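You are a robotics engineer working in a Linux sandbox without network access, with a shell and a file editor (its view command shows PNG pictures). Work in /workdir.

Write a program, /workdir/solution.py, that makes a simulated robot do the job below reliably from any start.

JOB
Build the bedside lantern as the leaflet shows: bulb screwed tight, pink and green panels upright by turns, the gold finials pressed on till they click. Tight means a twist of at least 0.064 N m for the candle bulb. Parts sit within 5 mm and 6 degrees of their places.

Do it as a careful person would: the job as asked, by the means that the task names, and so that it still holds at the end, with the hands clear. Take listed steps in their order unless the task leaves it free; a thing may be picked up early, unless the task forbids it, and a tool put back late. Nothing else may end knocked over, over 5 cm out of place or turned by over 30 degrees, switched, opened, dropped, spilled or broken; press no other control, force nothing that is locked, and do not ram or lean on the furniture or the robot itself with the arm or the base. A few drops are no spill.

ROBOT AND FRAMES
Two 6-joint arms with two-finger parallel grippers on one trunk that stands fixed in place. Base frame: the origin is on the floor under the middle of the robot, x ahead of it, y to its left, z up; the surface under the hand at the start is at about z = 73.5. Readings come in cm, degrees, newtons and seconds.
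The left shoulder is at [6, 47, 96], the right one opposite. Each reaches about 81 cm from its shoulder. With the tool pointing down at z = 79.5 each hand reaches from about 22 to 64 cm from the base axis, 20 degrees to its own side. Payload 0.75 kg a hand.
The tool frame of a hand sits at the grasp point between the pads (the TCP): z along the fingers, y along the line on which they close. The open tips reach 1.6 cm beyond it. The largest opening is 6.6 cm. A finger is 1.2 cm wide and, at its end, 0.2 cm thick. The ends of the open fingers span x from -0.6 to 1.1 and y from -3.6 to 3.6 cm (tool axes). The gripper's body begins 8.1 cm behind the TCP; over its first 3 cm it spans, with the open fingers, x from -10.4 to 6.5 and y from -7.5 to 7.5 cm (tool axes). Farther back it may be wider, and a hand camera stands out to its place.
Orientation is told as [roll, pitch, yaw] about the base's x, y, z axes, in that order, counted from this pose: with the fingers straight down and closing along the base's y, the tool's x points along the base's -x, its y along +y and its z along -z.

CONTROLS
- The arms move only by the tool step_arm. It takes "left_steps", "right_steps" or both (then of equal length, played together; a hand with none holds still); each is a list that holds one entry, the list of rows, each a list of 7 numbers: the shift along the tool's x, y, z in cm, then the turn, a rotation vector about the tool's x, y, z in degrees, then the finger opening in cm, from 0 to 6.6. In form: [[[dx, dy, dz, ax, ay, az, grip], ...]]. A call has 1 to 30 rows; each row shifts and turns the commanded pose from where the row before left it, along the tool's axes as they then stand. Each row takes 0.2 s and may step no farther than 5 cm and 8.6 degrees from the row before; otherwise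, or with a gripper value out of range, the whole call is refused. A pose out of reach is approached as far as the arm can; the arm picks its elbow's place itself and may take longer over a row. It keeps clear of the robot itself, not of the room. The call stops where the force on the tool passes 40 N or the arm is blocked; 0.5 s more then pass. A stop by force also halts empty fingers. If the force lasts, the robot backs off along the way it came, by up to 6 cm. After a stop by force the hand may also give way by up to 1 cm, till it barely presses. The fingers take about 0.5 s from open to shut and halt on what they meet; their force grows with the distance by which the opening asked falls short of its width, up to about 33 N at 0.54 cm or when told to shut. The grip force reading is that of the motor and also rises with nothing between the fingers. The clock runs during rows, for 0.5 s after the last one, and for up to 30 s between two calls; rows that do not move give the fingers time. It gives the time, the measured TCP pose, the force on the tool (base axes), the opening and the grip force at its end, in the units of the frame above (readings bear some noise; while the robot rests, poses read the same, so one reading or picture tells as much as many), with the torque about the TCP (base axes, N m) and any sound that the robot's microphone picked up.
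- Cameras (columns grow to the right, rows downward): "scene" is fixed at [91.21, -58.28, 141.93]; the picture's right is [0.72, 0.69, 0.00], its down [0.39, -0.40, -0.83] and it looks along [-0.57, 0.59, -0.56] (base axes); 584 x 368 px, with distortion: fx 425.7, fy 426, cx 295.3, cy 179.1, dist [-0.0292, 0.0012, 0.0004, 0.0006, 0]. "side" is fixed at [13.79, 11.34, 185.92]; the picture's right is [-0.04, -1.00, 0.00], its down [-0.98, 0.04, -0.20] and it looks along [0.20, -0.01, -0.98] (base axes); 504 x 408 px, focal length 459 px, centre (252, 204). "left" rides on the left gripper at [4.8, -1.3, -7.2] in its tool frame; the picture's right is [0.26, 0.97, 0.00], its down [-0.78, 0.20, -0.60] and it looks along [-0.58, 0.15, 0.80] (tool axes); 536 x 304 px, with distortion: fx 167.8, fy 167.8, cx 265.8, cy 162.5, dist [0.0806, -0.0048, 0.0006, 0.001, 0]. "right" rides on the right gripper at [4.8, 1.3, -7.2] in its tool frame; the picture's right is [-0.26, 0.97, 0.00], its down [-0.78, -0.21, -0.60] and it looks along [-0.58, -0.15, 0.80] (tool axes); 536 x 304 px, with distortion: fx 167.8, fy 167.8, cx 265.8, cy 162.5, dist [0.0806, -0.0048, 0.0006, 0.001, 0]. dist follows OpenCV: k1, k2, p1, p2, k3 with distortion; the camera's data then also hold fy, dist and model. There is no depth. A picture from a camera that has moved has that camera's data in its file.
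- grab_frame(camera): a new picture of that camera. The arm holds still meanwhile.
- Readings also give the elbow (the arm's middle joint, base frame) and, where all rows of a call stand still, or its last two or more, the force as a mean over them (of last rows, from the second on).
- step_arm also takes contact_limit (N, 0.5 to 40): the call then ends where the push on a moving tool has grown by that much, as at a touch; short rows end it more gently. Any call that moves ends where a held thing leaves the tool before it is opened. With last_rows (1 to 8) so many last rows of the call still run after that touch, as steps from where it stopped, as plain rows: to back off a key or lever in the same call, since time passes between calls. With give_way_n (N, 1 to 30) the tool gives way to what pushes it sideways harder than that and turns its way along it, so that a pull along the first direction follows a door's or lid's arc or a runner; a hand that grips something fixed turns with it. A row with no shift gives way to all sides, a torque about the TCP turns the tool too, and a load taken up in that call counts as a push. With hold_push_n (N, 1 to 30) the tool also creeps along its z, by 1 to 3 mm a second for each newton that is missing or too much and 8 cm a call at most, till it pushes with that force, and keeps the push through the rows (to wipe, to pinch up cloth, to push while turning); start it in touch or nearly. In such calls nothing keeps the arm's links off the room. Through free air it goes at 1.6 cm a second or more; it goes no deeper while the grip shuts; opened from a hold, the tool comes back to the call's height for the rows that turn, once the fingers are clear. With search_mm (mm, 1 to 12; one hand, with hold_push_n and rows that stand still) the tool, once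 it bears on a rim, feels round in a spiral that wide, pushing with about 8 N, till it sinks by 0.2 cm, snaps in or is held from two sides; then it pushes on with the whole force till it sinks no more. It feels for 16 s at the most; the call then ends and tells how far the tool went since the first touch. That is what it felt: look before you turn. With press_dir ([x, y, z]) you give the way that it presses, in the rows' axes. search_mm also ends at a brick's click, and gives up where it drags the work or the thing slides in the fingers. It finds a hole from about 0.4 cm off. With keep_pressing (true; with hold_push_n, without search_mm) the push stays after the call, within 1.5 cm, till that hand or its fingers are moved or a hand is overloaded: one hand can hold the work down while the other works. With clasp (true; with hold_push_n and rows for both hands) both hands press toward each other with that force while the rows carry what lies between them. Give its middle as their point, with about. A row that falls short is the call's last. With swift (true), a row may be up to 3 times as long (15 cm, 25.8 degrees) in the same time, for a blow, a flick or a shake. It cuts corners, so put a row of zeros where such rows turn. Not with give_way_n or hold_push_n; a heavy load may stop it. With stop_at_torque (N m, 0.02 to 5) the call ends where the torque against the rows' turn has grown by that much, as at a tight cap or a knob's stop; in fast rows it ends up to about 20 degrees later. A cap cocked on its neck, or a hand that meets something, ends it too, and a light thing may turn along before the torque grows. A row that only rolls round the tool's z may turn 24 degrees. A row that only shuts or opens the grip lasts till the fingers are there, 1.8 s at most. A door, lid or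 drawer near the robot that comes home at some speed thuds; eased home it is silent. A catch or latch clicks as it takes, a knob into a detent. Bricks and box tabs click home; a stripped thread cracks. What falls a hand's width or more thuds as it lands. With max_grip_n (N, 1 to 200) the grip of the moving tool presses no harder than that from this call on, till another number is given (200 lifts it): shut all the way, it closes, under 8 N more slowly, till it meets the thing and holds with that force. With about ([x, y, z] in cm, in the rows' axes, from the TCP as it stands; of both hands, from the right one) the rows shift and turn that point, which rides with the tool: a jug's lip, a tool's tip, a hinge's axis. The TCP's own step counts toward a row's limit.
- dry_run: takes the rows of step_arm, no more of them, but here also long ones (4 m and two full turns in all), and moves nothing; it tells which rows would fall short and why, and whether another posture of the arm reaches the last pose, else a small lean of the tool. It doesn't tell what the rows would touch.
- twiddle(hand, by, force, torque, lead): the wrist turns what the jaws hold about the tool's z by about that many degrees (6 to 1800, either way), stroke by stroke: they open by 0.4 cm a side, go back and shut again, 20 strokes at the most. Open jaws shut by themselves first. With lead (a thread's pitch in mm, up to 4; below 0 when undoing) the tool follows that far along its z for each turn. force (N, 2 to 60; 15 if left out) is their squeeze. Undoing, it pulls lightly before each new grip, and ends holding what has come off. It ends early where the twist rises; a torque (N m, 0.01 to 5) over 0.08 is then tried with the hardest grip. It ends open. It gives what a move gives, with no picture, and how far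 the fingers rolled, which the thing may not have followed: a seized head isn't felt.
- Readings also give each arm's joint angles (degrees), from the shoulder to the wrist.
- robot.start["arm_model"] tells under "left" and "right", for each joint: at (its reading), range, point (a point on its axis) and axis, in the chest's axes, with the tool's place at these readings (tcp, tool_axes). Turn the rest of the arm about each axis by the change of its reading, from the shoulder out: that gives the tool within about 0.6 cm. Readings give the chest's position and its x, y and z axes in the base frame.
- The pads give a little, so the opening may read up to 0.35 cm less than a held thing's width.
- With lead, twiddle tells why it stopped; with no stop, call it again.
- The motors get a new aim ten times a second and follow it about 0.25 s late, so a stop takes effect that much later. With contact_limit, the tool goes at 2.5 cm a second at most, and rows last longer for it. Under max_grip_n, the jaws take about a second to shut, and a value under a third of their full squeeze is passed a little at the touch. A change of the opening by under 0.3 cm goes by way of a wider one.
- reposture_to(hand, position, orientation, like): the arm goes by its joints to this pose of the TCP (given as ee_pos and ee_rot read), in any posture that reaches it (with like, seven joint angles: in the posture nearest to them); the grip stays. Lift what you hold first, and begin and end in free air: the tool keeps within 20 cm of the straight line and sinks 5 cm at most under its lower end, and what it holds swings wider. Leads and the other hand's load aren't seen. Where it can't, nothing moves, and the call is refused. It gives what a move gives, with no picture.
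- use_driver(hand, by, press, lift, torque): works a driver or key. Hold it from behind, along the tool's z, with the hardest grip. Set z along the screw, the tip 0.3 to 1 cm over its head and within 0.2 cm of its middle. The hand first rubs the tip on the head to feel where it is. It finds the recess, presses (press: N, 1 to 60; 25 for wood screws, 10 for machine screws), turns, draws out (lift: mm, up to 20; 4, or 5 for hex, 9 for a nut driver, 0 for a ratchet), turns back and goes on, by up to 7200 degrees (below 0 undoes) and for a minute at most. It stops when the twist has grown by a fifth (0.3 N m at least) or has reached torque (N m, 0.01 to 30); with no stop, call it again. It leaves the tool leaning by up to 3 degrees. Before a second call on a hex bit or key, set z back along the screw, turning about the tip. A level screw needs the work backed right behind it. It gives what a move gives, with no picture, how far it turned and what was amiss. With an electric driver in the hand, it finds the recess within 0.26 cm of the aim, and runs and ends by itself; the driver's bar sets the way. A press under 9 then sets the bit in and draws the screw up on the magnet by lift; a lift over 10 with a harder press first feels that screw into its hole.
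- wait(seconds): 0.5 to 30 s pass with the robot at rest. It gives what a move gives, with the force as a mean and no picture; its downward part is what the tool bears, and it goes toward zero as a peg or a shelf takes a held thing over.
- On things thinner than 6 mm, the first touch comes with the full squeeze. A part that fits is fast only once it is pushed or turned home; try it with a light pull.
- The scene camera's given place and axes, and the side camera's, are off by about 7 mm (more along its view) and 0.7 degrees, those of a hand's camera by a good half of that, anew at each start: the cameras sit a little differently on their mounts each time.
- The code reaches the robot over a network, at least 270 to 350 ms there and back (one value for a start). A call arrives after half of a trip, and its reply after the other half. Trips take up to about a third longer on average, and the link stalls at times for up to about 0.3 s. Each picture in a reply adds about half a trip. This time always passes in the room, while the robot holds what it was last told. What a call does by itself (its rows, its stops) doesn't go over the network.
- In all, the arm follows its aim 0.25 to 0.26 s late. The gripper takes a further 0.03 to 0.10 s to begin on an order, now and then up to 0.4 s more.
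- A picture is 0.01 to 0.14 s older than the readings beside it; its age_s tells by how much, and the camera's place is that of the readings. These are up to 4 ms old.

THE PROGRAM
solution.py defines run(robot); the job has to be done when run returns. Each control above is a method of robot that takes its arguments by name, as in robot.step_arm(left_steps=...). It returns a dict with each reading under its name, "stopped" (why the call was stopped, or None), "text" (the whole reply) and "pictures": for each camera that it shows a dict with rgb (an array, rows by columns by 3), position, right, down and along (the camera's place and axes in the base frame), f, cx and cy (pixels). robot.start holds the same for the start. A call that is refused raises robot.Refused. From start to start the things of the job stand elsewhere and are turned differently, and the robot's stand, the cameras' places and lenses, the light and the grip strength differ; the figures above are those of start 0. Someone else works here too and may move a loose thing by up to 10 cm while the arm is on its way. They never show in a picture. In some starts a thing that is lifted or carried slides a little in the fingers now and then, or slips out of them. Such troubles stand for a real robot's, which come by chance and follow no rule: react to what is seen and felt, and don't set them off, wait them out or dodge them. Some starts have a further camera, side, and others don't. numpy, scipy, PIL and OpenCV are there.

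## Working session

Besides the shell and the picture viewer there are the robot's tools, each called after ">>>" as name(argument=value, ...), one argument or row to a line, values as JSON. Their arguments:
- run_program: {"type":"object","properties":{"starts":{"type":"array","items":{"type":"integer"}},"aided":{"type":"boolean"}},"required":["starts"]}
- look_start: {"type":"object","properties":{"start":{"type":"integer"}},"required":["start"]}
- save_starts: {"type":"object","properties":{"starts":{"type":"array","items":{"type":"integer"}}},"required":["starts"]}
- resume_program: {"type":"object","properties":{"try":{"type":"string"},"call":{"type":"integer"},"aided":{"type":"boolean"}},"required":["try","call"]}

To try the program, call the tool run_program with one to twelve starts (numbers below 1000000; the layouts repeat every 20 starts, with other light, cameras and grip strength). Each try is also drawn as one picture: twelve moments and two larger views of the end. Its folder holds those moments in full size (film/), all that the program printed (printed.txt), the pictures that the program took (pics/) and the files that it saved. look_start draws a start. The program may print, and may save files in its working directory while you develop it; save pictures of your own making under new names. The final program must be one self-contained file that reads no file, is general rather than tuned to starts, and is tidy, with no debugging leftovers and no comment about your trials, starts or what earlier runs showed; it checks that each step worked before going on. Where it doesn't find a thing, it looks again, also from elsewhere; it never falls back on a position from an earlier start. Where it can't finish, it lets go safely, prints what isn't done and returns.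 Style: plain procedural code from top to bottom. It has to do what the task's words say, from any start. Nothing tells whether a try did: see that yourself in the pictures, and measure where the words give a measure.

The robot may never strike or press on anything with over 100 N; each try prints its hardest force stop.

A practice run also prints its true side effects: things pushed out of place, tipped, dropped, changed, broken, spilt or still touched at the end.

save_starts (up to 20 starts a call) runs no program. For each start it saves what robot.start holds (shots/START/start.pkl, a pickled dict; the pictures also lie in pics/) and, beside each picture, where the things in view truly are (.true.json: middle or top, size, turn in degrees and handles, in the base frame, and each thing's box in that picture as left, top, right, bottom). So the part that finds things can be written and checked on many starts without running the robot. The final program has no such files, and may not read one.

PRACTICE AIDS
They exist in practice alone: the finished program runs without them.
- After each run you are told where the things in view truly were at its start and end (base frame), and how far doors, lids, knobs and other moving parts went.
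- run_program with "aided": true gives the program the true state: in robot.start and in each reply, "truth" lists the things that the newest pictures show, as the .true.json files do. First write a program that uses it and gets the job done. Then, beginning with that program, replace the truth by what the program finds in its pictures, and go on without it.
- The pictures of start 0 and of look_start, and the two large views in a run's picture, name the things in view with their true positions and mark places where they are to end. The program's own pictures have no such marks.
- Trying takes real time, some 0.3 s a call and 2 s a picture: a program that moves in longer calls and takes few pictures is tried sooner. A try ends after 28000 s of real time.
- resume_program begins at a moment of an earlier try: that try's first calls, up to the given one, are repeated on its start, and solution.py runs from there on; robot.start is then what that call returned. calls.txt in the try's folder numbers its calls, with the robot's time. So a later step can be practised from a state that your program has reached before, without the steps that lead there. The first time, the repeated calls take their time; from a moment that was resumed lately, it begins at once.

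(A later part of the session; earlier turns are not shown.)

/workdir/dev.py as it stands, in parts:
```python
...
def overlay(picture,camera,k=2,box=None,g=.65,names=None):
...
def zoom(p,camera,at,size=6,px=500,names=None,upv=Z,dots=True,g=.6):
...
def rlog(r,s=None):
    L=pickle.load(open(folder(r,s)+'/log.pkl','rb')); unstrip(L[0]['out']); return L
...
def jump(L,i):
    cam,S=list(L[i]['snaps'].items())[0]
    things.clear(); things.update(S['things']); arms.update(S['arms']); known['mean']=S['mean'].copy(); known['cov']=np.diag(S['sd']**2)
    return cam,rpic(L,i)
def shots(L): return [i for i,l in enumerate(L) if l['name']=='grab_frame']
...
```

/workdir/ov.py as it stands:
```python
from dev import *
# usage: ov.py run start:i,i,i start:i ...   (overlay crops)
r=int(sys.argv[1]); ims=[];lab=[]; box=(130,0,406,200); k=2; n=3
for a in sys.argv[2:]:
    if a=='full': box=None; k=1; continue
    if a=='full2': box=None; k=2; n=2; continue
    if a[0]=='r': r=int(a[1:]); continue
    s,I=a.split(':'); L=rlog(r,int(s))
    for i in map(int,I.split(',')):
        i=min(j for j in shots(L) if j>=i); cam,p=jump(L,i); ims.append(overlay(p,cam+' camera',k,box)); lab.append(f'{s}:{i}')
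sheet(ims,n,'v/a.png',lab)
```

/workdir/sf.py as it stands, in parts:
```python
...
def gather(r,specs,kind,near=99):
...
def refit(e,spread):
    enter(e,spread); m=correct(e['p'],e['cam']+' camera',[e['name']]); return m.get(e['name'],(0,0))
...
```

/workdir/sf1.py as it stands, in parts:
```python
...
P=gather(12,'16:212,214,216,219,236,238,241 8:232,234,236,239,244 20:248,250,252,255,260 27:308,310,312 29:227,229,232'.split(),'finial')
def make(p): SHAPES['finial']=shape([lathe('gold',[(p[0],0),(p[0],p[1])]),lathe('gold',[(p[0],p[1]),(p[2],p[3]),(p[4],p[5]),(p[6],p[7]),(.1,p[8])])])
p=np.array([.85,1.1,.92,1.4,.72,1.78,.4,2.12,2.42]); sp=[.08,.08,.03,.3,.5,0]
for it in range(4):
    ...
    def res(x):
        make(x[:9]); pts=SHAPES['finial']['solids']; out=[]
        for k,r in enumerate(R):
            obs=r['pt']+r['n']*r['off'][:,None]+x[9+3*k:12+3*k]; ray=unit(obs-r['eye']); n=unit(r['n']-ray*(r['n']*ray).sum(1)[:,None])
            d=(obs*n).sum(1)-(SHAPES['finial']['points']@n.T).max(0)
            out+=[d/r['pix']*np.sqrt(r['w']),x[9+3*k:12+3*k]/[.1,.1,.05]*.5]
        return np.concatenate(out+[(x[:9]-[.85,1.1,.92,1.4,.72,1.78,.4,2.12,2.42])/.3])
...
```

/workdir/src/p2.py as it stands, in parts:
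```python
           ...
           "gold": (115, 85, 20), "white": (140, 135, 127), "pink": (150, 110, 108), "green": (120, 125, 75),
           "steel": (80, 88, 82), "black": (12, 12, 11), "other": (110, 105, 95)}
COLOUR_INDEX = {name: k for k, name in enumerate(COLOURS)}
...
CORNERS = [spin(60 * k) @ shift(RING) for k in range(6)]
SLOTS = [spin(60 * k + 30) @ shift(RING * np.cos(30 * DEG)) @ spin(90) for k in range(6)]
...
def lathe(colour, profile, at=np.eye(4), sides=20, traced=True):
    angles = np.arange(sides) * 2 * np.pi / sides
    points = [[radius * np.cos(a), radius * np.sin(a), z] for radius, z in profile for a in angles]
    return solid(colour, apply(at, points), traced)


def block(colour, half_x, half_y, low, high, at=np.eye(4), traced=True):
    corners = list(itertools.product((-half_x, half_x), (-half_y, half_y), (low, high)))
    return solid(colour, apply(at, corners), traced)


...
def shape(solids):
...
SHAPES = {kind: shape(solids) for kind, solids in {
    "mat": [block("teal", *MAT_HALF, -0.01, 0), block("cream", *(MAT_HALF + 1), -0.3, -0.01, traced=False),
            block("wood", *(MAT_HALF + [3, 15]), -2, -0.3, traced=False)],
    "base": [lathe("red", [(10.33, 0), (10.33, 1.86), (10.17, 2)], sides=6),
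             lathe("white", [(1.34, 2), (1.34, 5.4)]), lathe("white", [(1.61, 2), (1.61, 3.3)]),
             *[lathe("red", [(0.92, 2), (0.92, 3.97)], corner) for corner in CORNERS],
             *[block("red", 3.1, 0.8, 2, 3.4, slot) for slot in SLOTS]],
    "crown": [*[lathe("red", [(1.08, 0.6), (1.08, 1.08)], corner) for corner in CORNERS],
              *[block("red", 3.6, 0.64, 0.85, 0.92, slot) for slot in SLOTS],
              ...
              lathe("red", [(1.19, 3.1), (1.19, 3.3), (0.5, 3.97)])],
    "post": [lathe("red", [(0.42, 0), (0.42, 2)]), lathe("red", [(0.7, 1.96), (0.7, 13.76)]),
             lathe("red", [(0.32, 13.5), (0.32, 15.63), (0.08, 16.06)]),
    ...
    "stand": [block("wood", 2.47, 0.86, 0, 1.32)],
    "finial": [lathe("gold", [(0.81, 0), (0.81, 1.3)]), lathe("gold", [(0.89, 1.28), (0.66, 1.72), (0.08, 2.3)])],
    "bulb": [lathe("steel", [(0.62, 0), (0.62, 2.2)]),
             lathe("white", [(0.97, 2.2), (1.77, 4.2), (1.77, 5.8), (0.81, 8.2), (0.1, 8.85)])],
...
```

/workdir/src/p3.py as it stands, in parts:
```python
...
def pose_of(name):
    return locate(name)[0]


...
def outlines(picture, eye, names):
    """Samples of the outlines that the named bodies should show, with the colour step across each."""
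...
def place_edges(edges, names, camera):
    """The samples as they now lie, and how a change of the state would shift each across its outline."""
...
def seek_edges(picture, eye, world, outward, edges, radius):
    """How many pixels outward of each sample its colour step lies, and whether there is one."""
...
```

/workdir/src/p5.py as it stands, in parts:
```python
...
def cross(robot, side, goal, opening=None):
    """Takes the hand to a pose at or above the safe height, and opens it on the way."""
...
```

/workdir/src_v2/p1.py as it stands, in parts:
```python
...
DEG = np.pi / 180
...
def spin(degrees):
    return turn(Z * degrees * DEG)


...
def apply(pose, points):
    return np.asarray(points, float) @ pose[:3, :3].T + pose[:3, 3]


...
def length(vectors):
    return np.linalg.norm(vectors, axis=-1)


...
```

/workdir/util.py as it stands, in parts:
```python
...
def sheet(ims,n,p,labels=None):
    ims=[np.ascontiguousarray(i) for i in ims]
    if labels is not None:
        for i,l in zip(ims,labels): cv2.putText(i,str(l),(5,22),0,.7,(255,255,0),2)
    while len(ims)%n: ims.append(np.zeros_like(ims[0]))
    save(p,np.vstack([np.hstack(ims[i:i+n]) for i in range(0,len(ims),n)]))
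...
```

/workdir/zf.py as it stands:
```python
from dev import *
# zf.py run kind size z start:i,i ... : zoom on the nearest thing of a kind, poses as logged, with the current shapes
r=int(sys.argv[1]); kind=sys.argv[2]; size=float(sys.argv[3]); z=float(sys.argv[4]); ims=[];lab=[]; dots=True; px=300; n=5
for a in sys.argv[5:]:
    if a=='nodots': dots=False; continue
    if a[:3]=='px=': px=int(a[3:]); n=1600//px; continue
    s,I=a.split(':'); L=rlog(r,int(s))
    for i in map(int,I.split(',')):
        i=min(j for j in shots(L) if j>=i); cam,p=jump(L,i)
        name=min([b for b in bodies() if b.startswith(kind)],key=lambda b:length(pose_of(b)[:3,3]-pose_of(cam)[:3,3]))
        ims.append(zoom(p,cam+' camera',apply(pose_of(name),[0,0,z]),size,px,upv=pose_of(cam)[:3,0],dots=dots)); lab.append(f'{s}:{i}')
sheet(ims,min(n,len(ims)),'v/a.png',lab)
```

View /workdir/v/a.png

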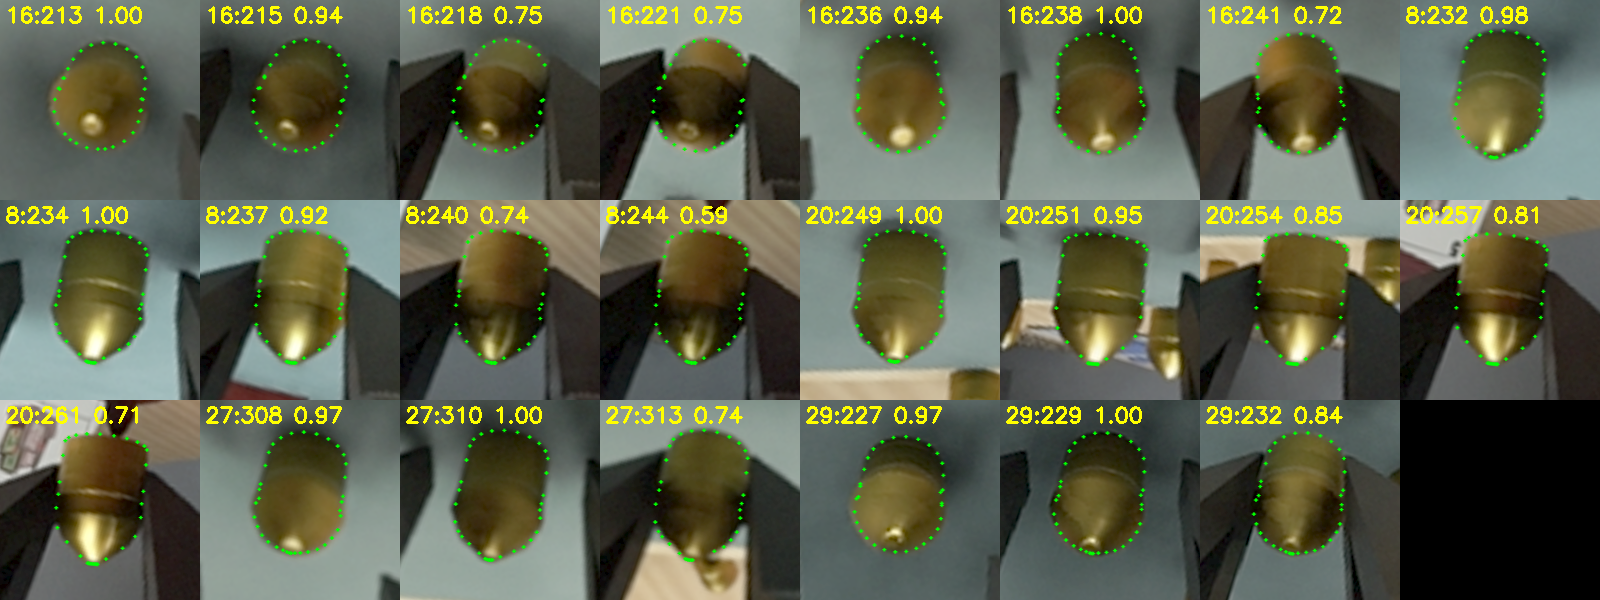

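```bash
cd /workdir && python - <<'E'
s=open('sf1.py').read()
s=s.replace("lathe('gold',[(p[0],p[1]),(p[2]","lathe('gold',[(p[0]-.06,p[1]),(p[2]").replace("[.85,1.1,.92,1.4,.72,1.78,.4,2.12,2.42]","[.85,1.15,.9,1.52,.72,1.85,.42,2.13,2.4]")
s=s.replace("d=(obs*n).sum(1)-(SHAPES['finial']['points']@n.T).max(0)","d=(obs*n).sum(1)-np.where(r['pt'][:,2]<1.14,(pts[0]['points']@n.T).max(0),(pts[1]['points']@n.T).max(0))").replace("2.4])/.3]","2.4])/np.array([.3,.001,.3,.3,.3,.03,.3,.03,.3])]")
open('sf1.py','w').write(s)
E
python sf1.py
```

```text
[0.84 1.15 0.91 1.47 0.73 1.86 0.43 2.13 2.38]
[0.84 1.15 0.91 1.43 0.73 1.85 0.45 2.12 2.37]
[0.84 1.15 0.92 1.43 0.74 1.85 0.43 2.13 2.37]
[0.84 1.15 0.92 1.42 0.74 1.85 0.44 2.13 2.37]
```

View /workdir/v/a.png

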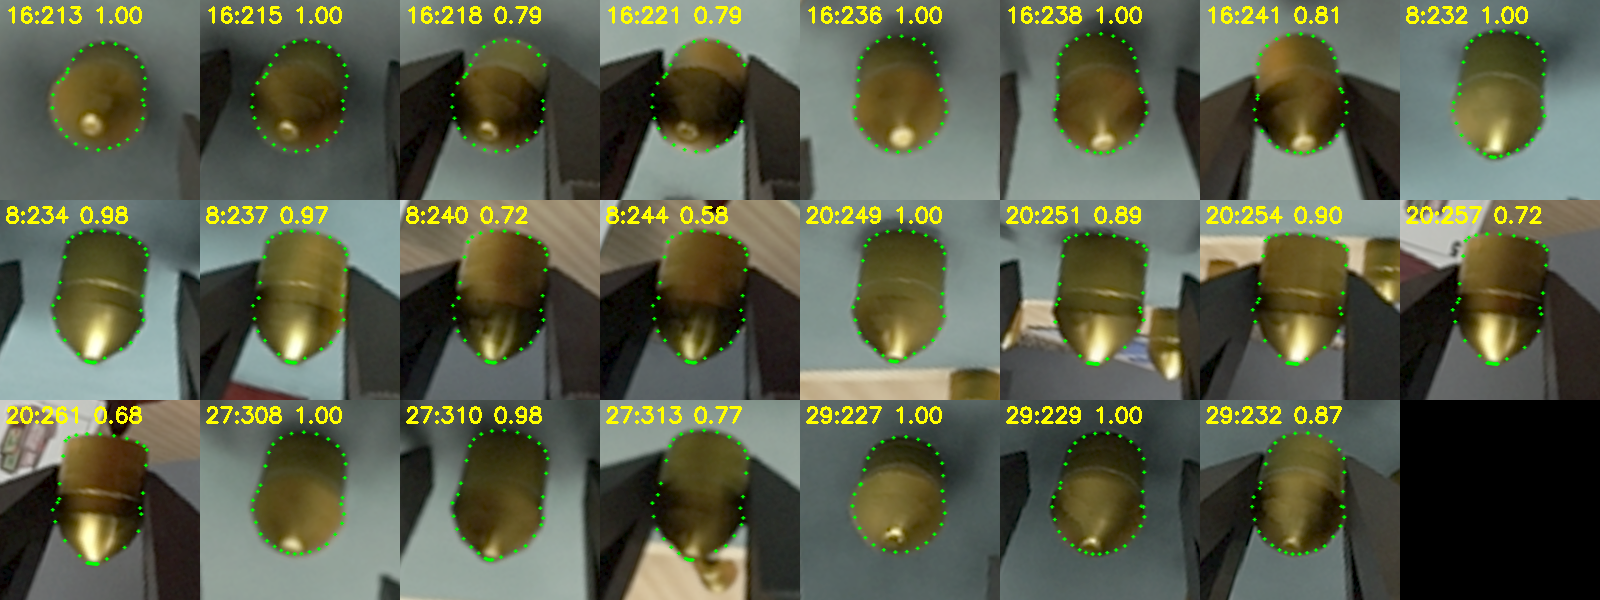

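```bash
cd /workdir && python - <<'E'
s=open('src/p2.py').read()
old=s[s.index('    "finial": [lathe'):s.index('    "bulb": [lathe')]
s=s.replace(old,'''    "finial": [lathe("gold", [(0.84, 0), (0.84, 1.15)]),
               lathe("gold", [(0.78, 1.15), (0.92, 1.42), (0.74, 1.85), (0.44, 2.13), (0.1, 2.38)])],
''')
open('src/p2.py','w').write(s)
E
python zf.py 12 crown 22 1 px=530 16:183,247,249 8:244 20:217,261 
```

```text
(no output)
```

View /workdir/v/a.png

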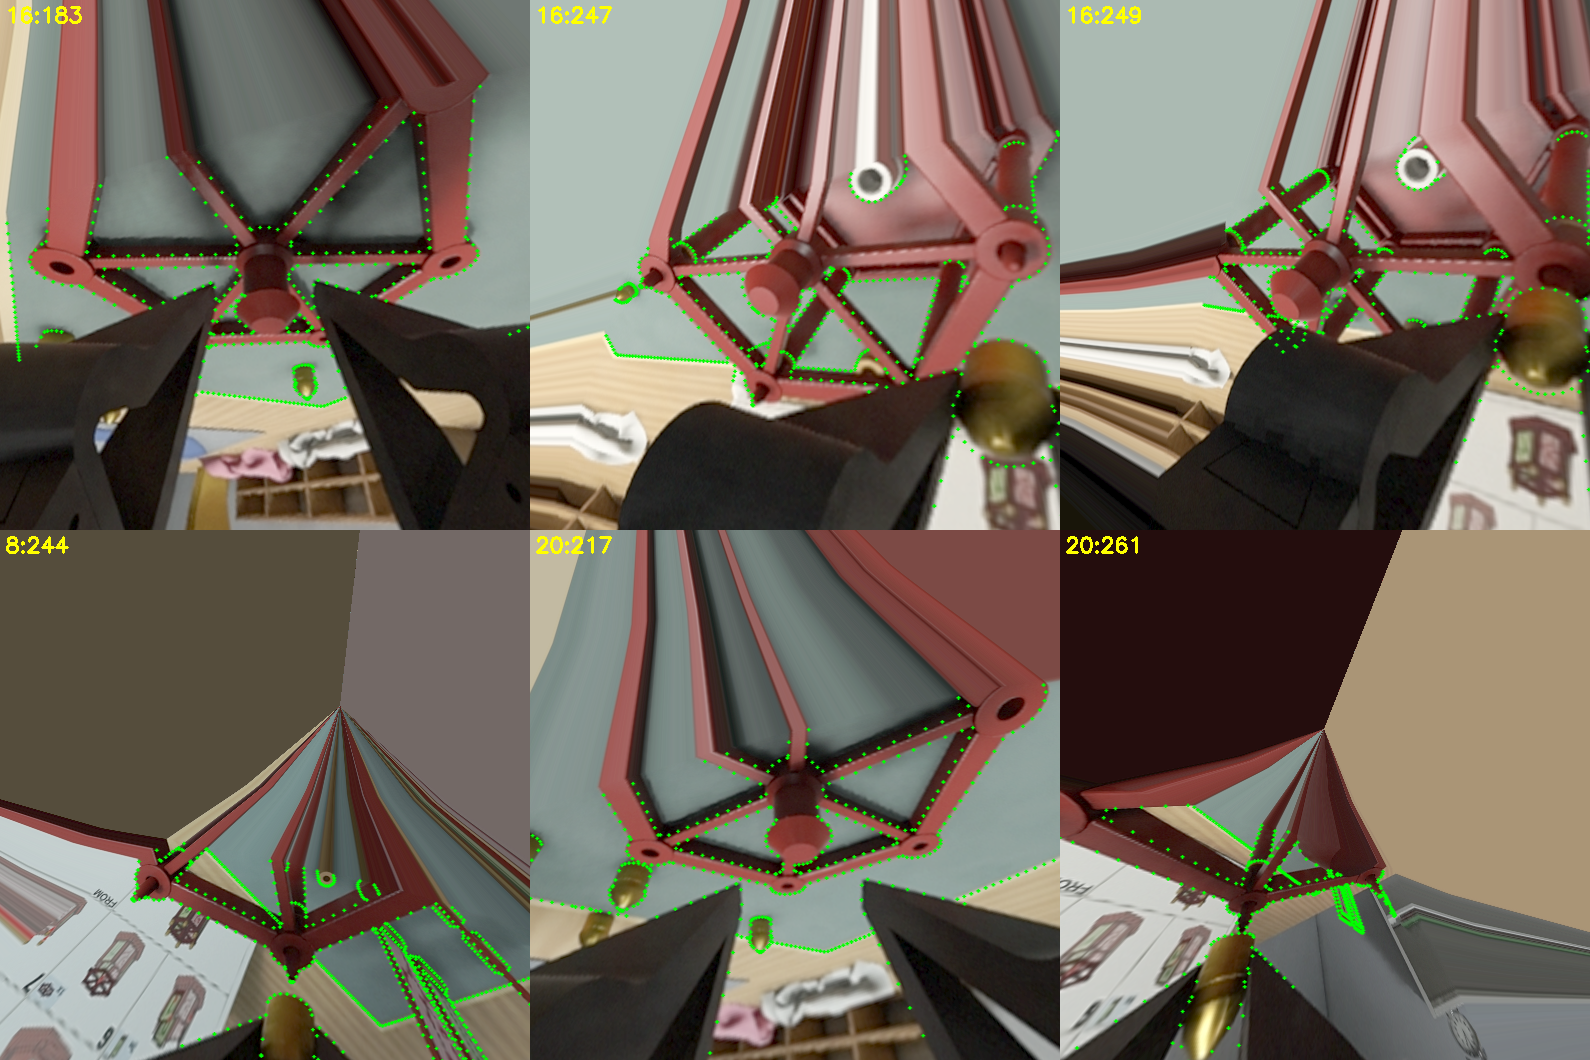

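```bash
cd /workdir && cat > zc.py <<'E'
from dev import *
ims=[];lab=[]
for s,i,size in((8,244,12),(20,261,9),(20,257,14),(27,320,12),(8,240,14),(27,316,14)):
    L=rlog(12,s); i=min(j for j in shots(L) if j>=i); cam,p=jump(L,i)
    T=pose_of('crown'); c=min([apply(T@k,[0,0,.5]) for k in CORNERS],key=lambda q:length(q-pose_of(cam)[:3,3]))
    ims.append(zoom(p,cam+' camera',c,size,530,dots=False,g=.42)); lab.append(f'{s}:{i}')
sheet(ims,3,'v/a.png',lab)
E
python zc.py
```

```text
(no output)
```

View /workdir/v/a.png

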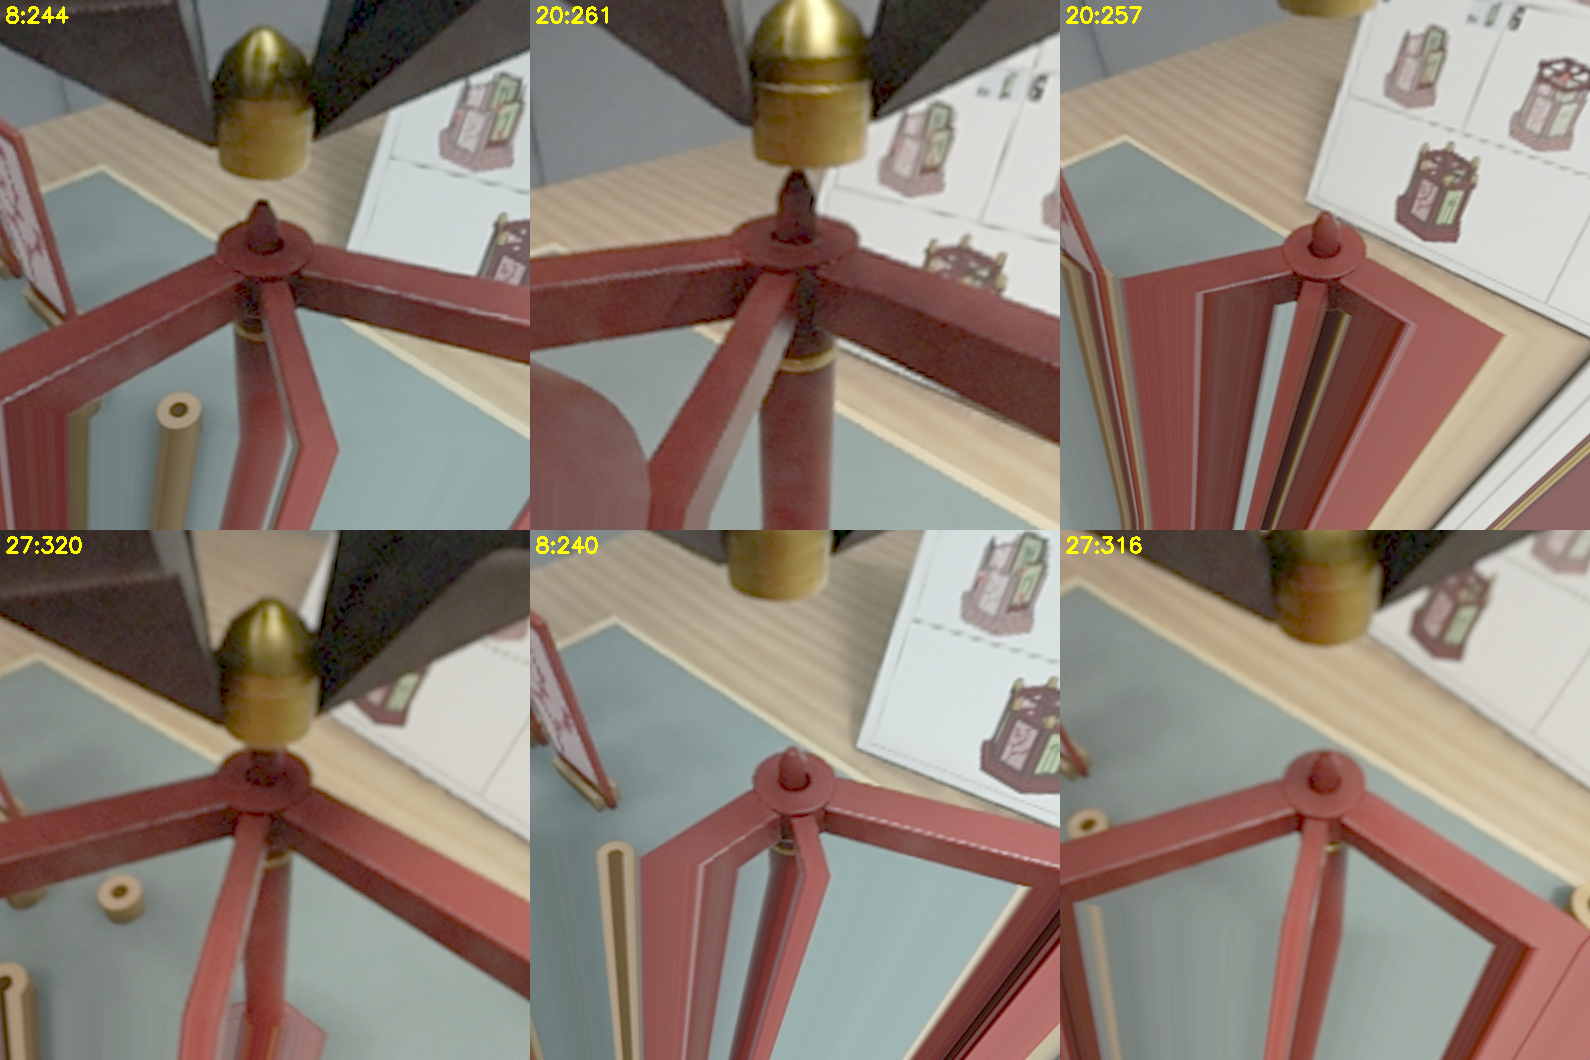

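```bash
cd /workdir && sed -i 's/"steel": (80, 88, 82), "black"/"steel": (80, 88, 82), "maroon": (45, 13, 12), "black"/' src/p2.py && cat > sf2.py <<'E'
from sf import *
P=gather(12,'16:179,181,183,186,189,193,195,197,247,249 8:199,201,203,206,240,244 20:215,217,219,222,230,257,261 27:275,277,279,282,316,320 29:181,183,185,237,239'.split(),'crown')
def pieces(p):
    br,bt,hw,top,sw,s0,s1,hr,ht,sr,kr,k0,k1,tr,kt=p
    return [*[lathe("maroon",[(br,0),(br,bt-.01)],c) for c in CORNERS],*[lathe("red",[(br,bt-.01),(br,bt)],c) for c in CORNERS],
      *[block("maroon",3.3,hw,0,top-.01,s) for s in SLOTS],*[block("red",3.3,hw,top-.01,top,s) for s in SLOTS],
      *[block("maroon",7.2,sw,s0,s1-.01,spin(60*k)) for k in range(3)],*[block("red",7.2,sw,s1-.01,s1,spin(60*k)) for k in range(3)],
      lathe("maroon",[(hr,0),(hr,ht)]),lathe("maroon",[(sr,1),(sr,2.9)]),lathe("red",[(sr,k0),(kr,k1),(tr,kt)])]
p0=np.array([1.08,1.02,.62,.95,.3,.2,.8,1.1,1.,.8,1.15,2.8,3.3,.55,3.97]); p=p0.copy(); sp=[.1,.1,.03,.3,.3,.5]
def obs(e):
    refit(e,sp); cam=e['cam']+' camera'; ed=outlines(e['p'],pose_of(cam),['crown']); eye,W,O,_=place_edges(ed,['crown'],cam)
    off,found=seek_edges(e['p'],eye,W,O,ed,np.full(len(W),3.)); M=SHAPES['crown']; k=found&(ed['outer']!=COLOUR_INDEX['black'])
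    piece=M['piece'][KDTree(M['edges'][:,:3]).query(ed['point'][k])[1]]
    return dict(obs=ed['point'][k]+ed['normal'][k]*(off*ed['pixel'])[k,None],n=ed['normal'][k],w=ed['weight'][k],pix=ed['pixel'][k],piece=piece)
for it in range(3):
    SHAPES['crown']=shape(pieces(p)); R=[obs(e) for e in P]
    def sup(p):
        S=pieces(p); return [np.array([(S[k]['points']@n).max() for k,n in zip(r['piece'],r['n'])]) for r in R]
    s0=sup(p); J=[sup(p+.01*np.eye(len(p))[j]) for j in range(len(p))]
    N=len(p); rows=[];b=[]
    for k,r in enumerate(R):
        A=np.zeros((len(r['w']),N+6*len(R))); A[:,:N]=np.array([(J[j][k]-s0[k])/.01 for j in range(N)]).T
        A[:,N+6*k:N+6*k+6]=np.c_[r['n'],np.cross(r['obs'],r['n'])*DEG]; g=np.sqrt(r['w'])/r['pix']
        rows.append(A*g[:,None]); b.append(((r['obs']*r['n']).sum(1)-s0[k])*g)
    A=np.vstack(rows); b=np.concatenate(b); pr=np.diag(np.r_[np.full(N,1/.15),np.tile(1/np.array([.1,.1,.03,.3,.3,.5]),len(R))]); x=np.zeros(A.shape[1])
    for _ in range(6):
        w=1/np.sqrt(.3**2+(b-A@x)**2)*.5; x=np.linalg.lstsq(np.vstack([A*w[:,None],pr]),np.r_[b*w,(p0-p)/.15,np.zeros(6*len(R))],rcond=None)[0]
    p=p+x[:N]; print(p)
SHAPES['crown']=shape(pieces(p)); ims=[]; lab=[]
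for e in P:
    m=refit(e,sp); print(e['lab'],'%.0f/%.2f'%m,end=' ')
    if e['lab'] in('16:183','16:247','8:244','20:217','20:230','16:195'): ims.append(overlay(e['p'],e['cam']+' camera',2,(70,0,466,220),names=['crown'])); lab.append(e['lab'])
sheet(ims,2,'v/a.png',lab)
E
time python sf2.py
```

```text
Traceback (most recent call last):
  File "/workdir/sf2.py", line 16, in <module>
    SHAPES['crown']=shape(pieces(p)); R=[obs(e) for e in P]
                                         ~~~^^^
  File "/workdir/sf2.py", line 12, in obs
    off,found=seek_edges(e['p'],eye,W,O,ed,np.full(len(W),3.)); M=SHAPES['crown']; k=found&(ed['outer']!=COLOUR_INDEX['black'])
              ~~~~~~~~~~^^^^^^^^^^^^^^^^^^^^^^^^^^^^^^^^^^^^^^
  File "/workdir/src/p3.py", line 196, in seek_edges
    inner, outer = (sample(picture["chroma"], project(picture, eye, world[:, None] + at[..., None] * outward[:, None])[0])
    ^^^^^^^^^^^^
  File "/workdir/src/p3.py", line 196, in <genexpr>
    inner, outer = (sample(picture["chroma"], project(picture, eye, world[:, None] + at[..., None] * outward[:, None])[0])
                    ~~~~~~^^^^^^^^^^^^^^^^^^^^^^^^^^^^^^^^^^^^^^^^^^^^^^^^^^^^^^^^^^^^^^^^^^^^^^^^^^^^^^^^^^^^^^^^^^^^^^^^
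  File "/workdir/src/p3.py", line 102, in sample
    return cv2.remap(image, pixels[..., 0], pixels[..., 1], cv2.INTER_CUBIC, borderMode=cv2.BORDER_REPLICATE)
           ~~~~~~~~~^^^^^^^^^^^^^^^^^^^^^^^^^^^^^^^^^^^^^^^^^^^^^^^^^^^^^^^^^^^^^^^^^^^^^^^^^^^^^^^^^^^^^^^^^
cv2.error: OpenCV(4.12.0) /io/opencv/modules/imgproc/src/imgwarp.cpp:1703: error: (-215:Assertion failed) !_map1.empty() in function 'remap'


real	0m2.537s
user	0m4.000s
sys	0m0.120s
```

View /workdir/v/a.png

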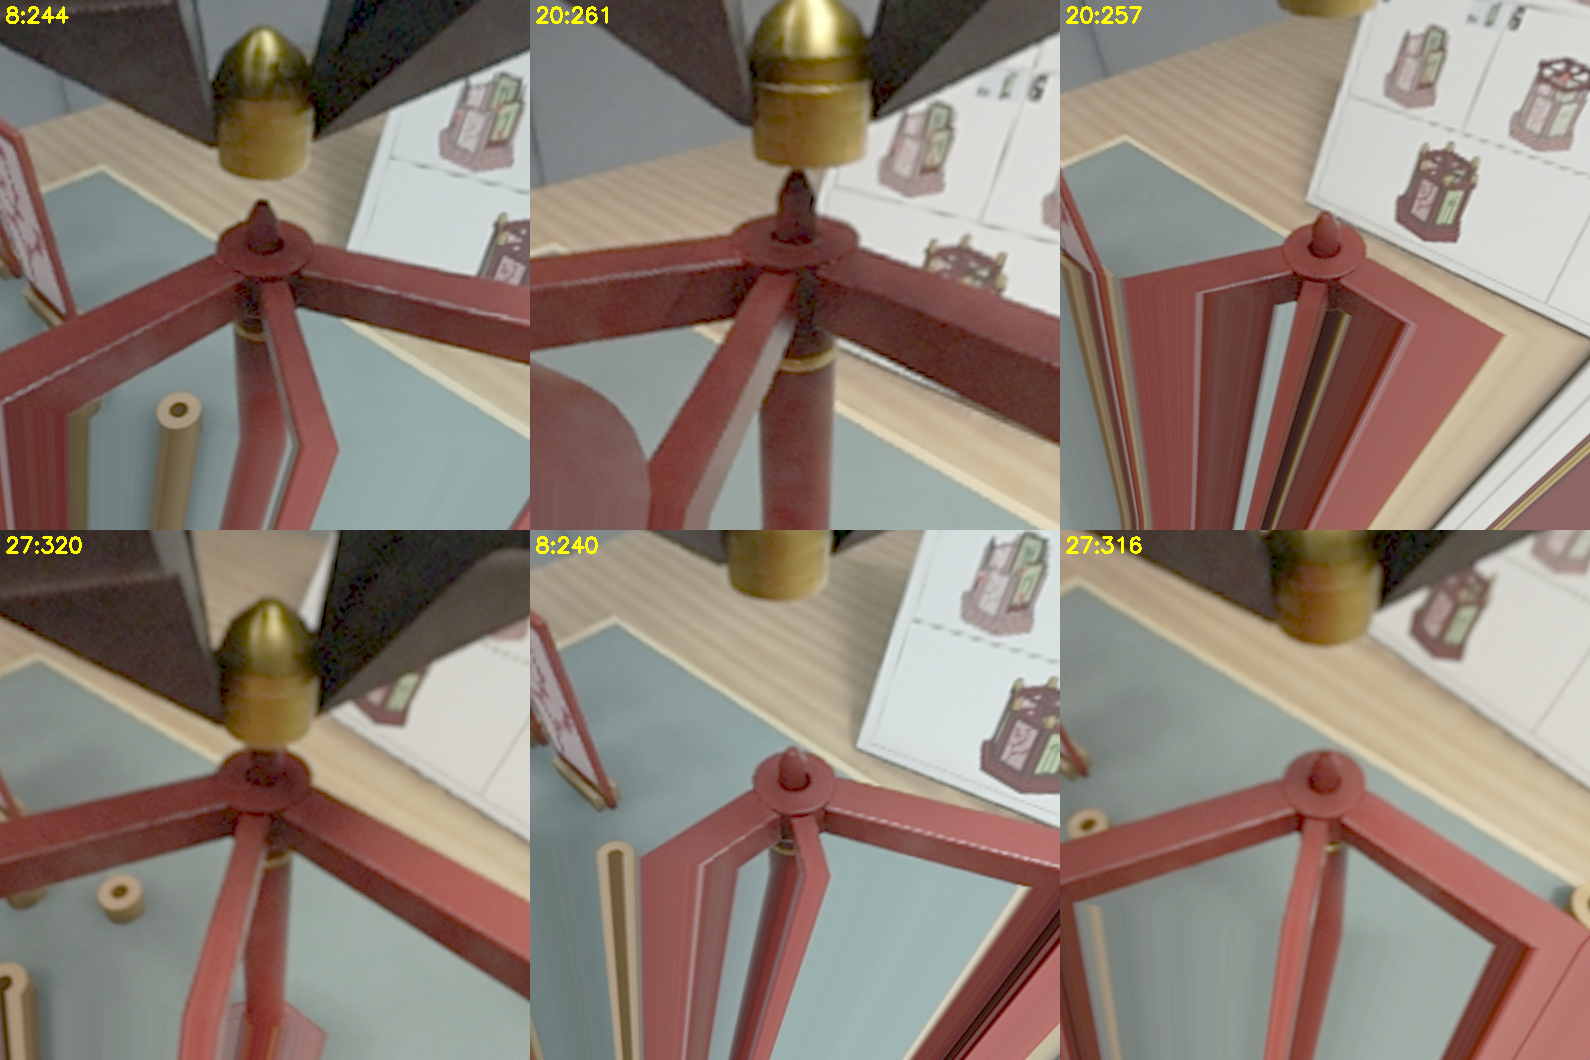

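```bash
cd /workdir && sed -i "s/^for it in range(3):/P=[e for e in P if refit(e,sp)[0]>20]\nfor it in range(3):/" sf2.py && time python sf2.py && echo ok
```

```text
[1.09 1.05 0.59 0.95 0.3  0.16 0.81 1.17 1.08 0.87 1.18 2.86 3.19 0.67 3.83]
[1.09 1.06 0.59 0.96 0.29 0.16 0.81 1.21 1.04 0.87 1.2  2.88 3.17 0.63 3.85]
[1.1  1.06 0.58 0.97 0.29 0.17 0.82 1.21 1.05 0.87 1.2  2.9  3.17 0.61 3.85]
16:179 98/0.97 16:181 316/0.94 16:183 297/0.95 16:186 269/0.97 16:189 266/0.96 16:193 259/0.92 16:198 273/0.92 16:198 273/0.92 16:247 241/0.88 16:249 199/0.86 8:199 183/0.99 8:201 315/0.96 8:203 254/0.94 8:206 249/0.92 8:240 70/0.94 8:244 111/0.87 20:217 297/0.96 20:219 260/0.87 20:222 262/0.93 20:234 247/0.87 20:257 35/0.93 20:261 125/0.84 27:275 187/0.98 27:277 295/0.95 27:279 301/0.96 27:282 275/0.96 27:316 94/0.96 27:320 131/0.87 29:181 250/0.95 29:183 277/0.98 29:185 259/0.98 29:237 97/0.95 29:239 111/0.89 ok
real	0m14.849s
user	0m26.226s
sys	0m0.292s
```

View /workdir/v/a.png

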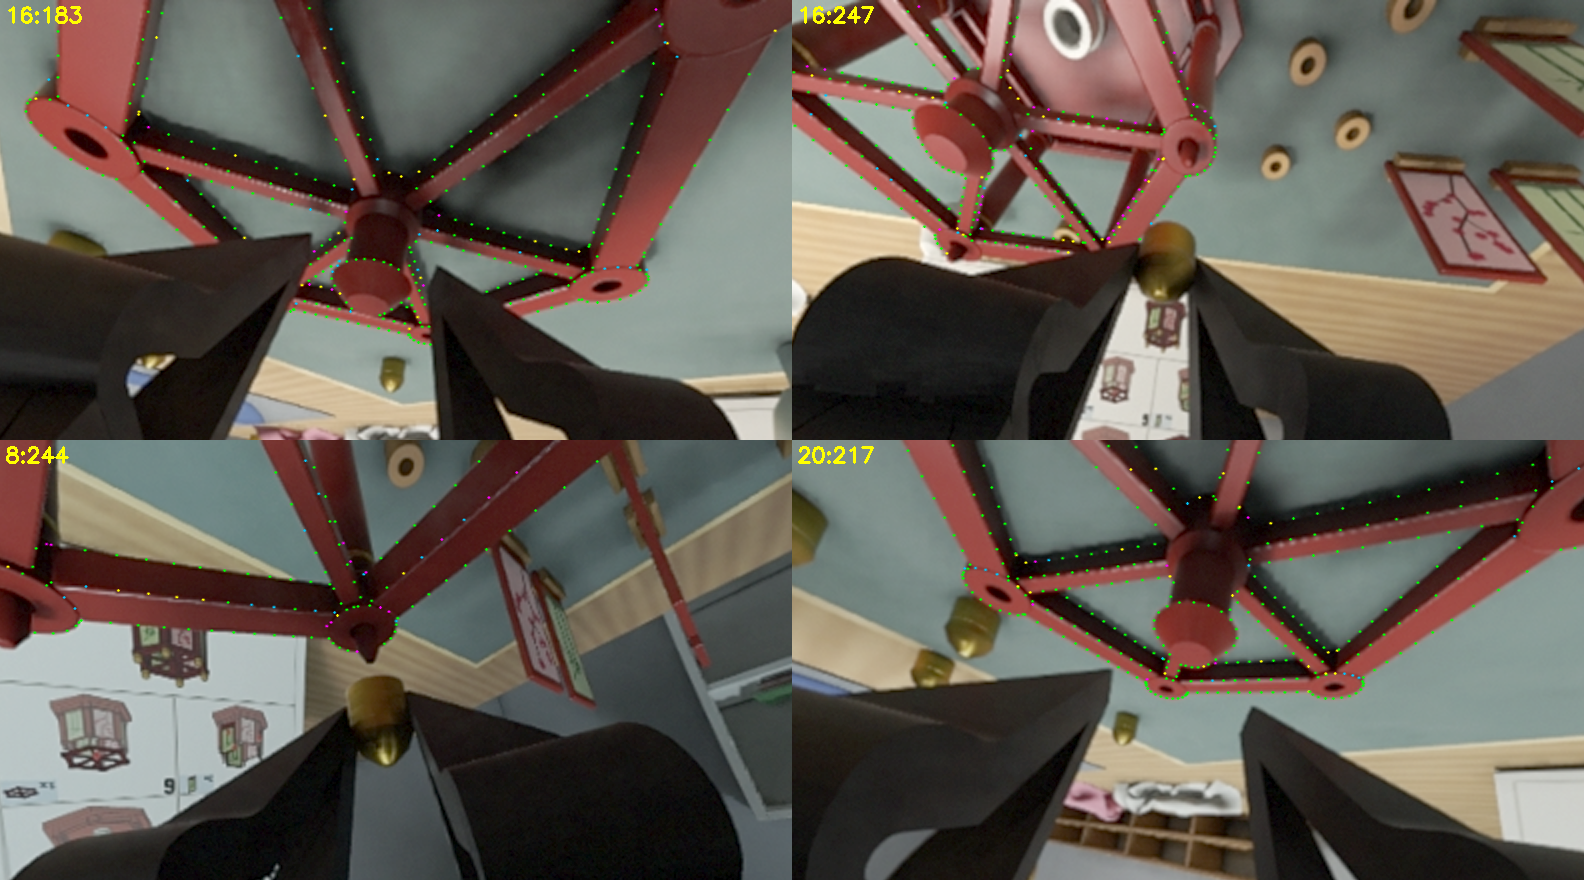

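```bash
cd /workdir && python - <<'E'
s=open('src/p2.py').read()
old=s[s.index('    "crown": [*['):s.index('    "post": [lathe')]
s=s.replace(old,'''    "crown": [*[piece for colour, low, high in (("maroon", 0, -0.01), ("red", 1, 0)) for piece in (
                  *[lathe(colour, [(1.1, 1.05 * low), (1.1, 1.06 + high)], corner) for corner in CORNERS],
                  *[block(colour, 3.3, 0.59, 0.96 * low, 0.97 + high, slot) for slot in SLOTS],
                  *[block(colour, 7.2, 0.29, 0.17 + 0.64 * low, 0.82 + high, spin(60 * k)) for k in range(3)])],
              lathe("maroon", [(1.21, 0), (1.21, 1.05)]), lathe("maroon", [(0.87, 1), (0.87, 2.9)]),
              lathe("red", [(0.87, 2.9), (1.2, 3.17), (0.61, 3.85)])],
''')
open('src/p2.py','w').write(s)
E
grep "at post\|held" runs/012_start27/notes.txt | head -4; python zf.py 12 post 5 9 27:38,40,43,46,50 16:35,37,39,42,45,47 3:73,76,79,85 
```

```text
[36 85s] at post 3 [-0.13 -0.15 -0.32]
[38 87s] at post 3 [ 0.14  0.02 -0.03]
[41 91s] held [ 0.02 -0.    0.03  0.05  0.15 -0.06]
[141 262s] at post 2 [ 0.16 -0.11  0.25]
```

View /workdir/v/a.png

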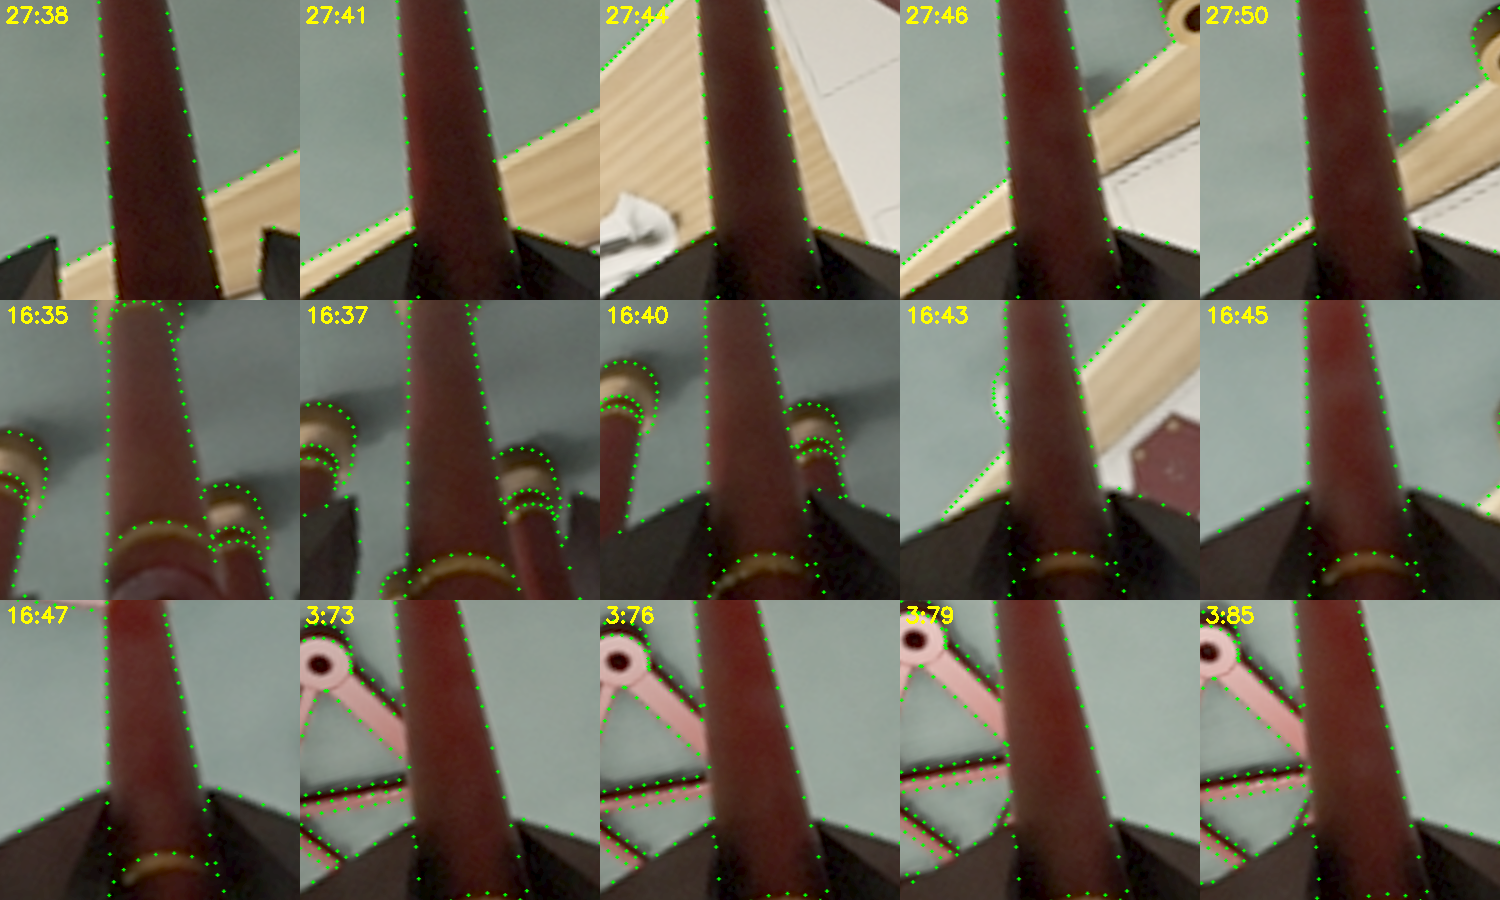

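```bash
cd /workdir && python ov.py 12 full2 27:50,90 16:47 3:85
```

```text
(no output)
```

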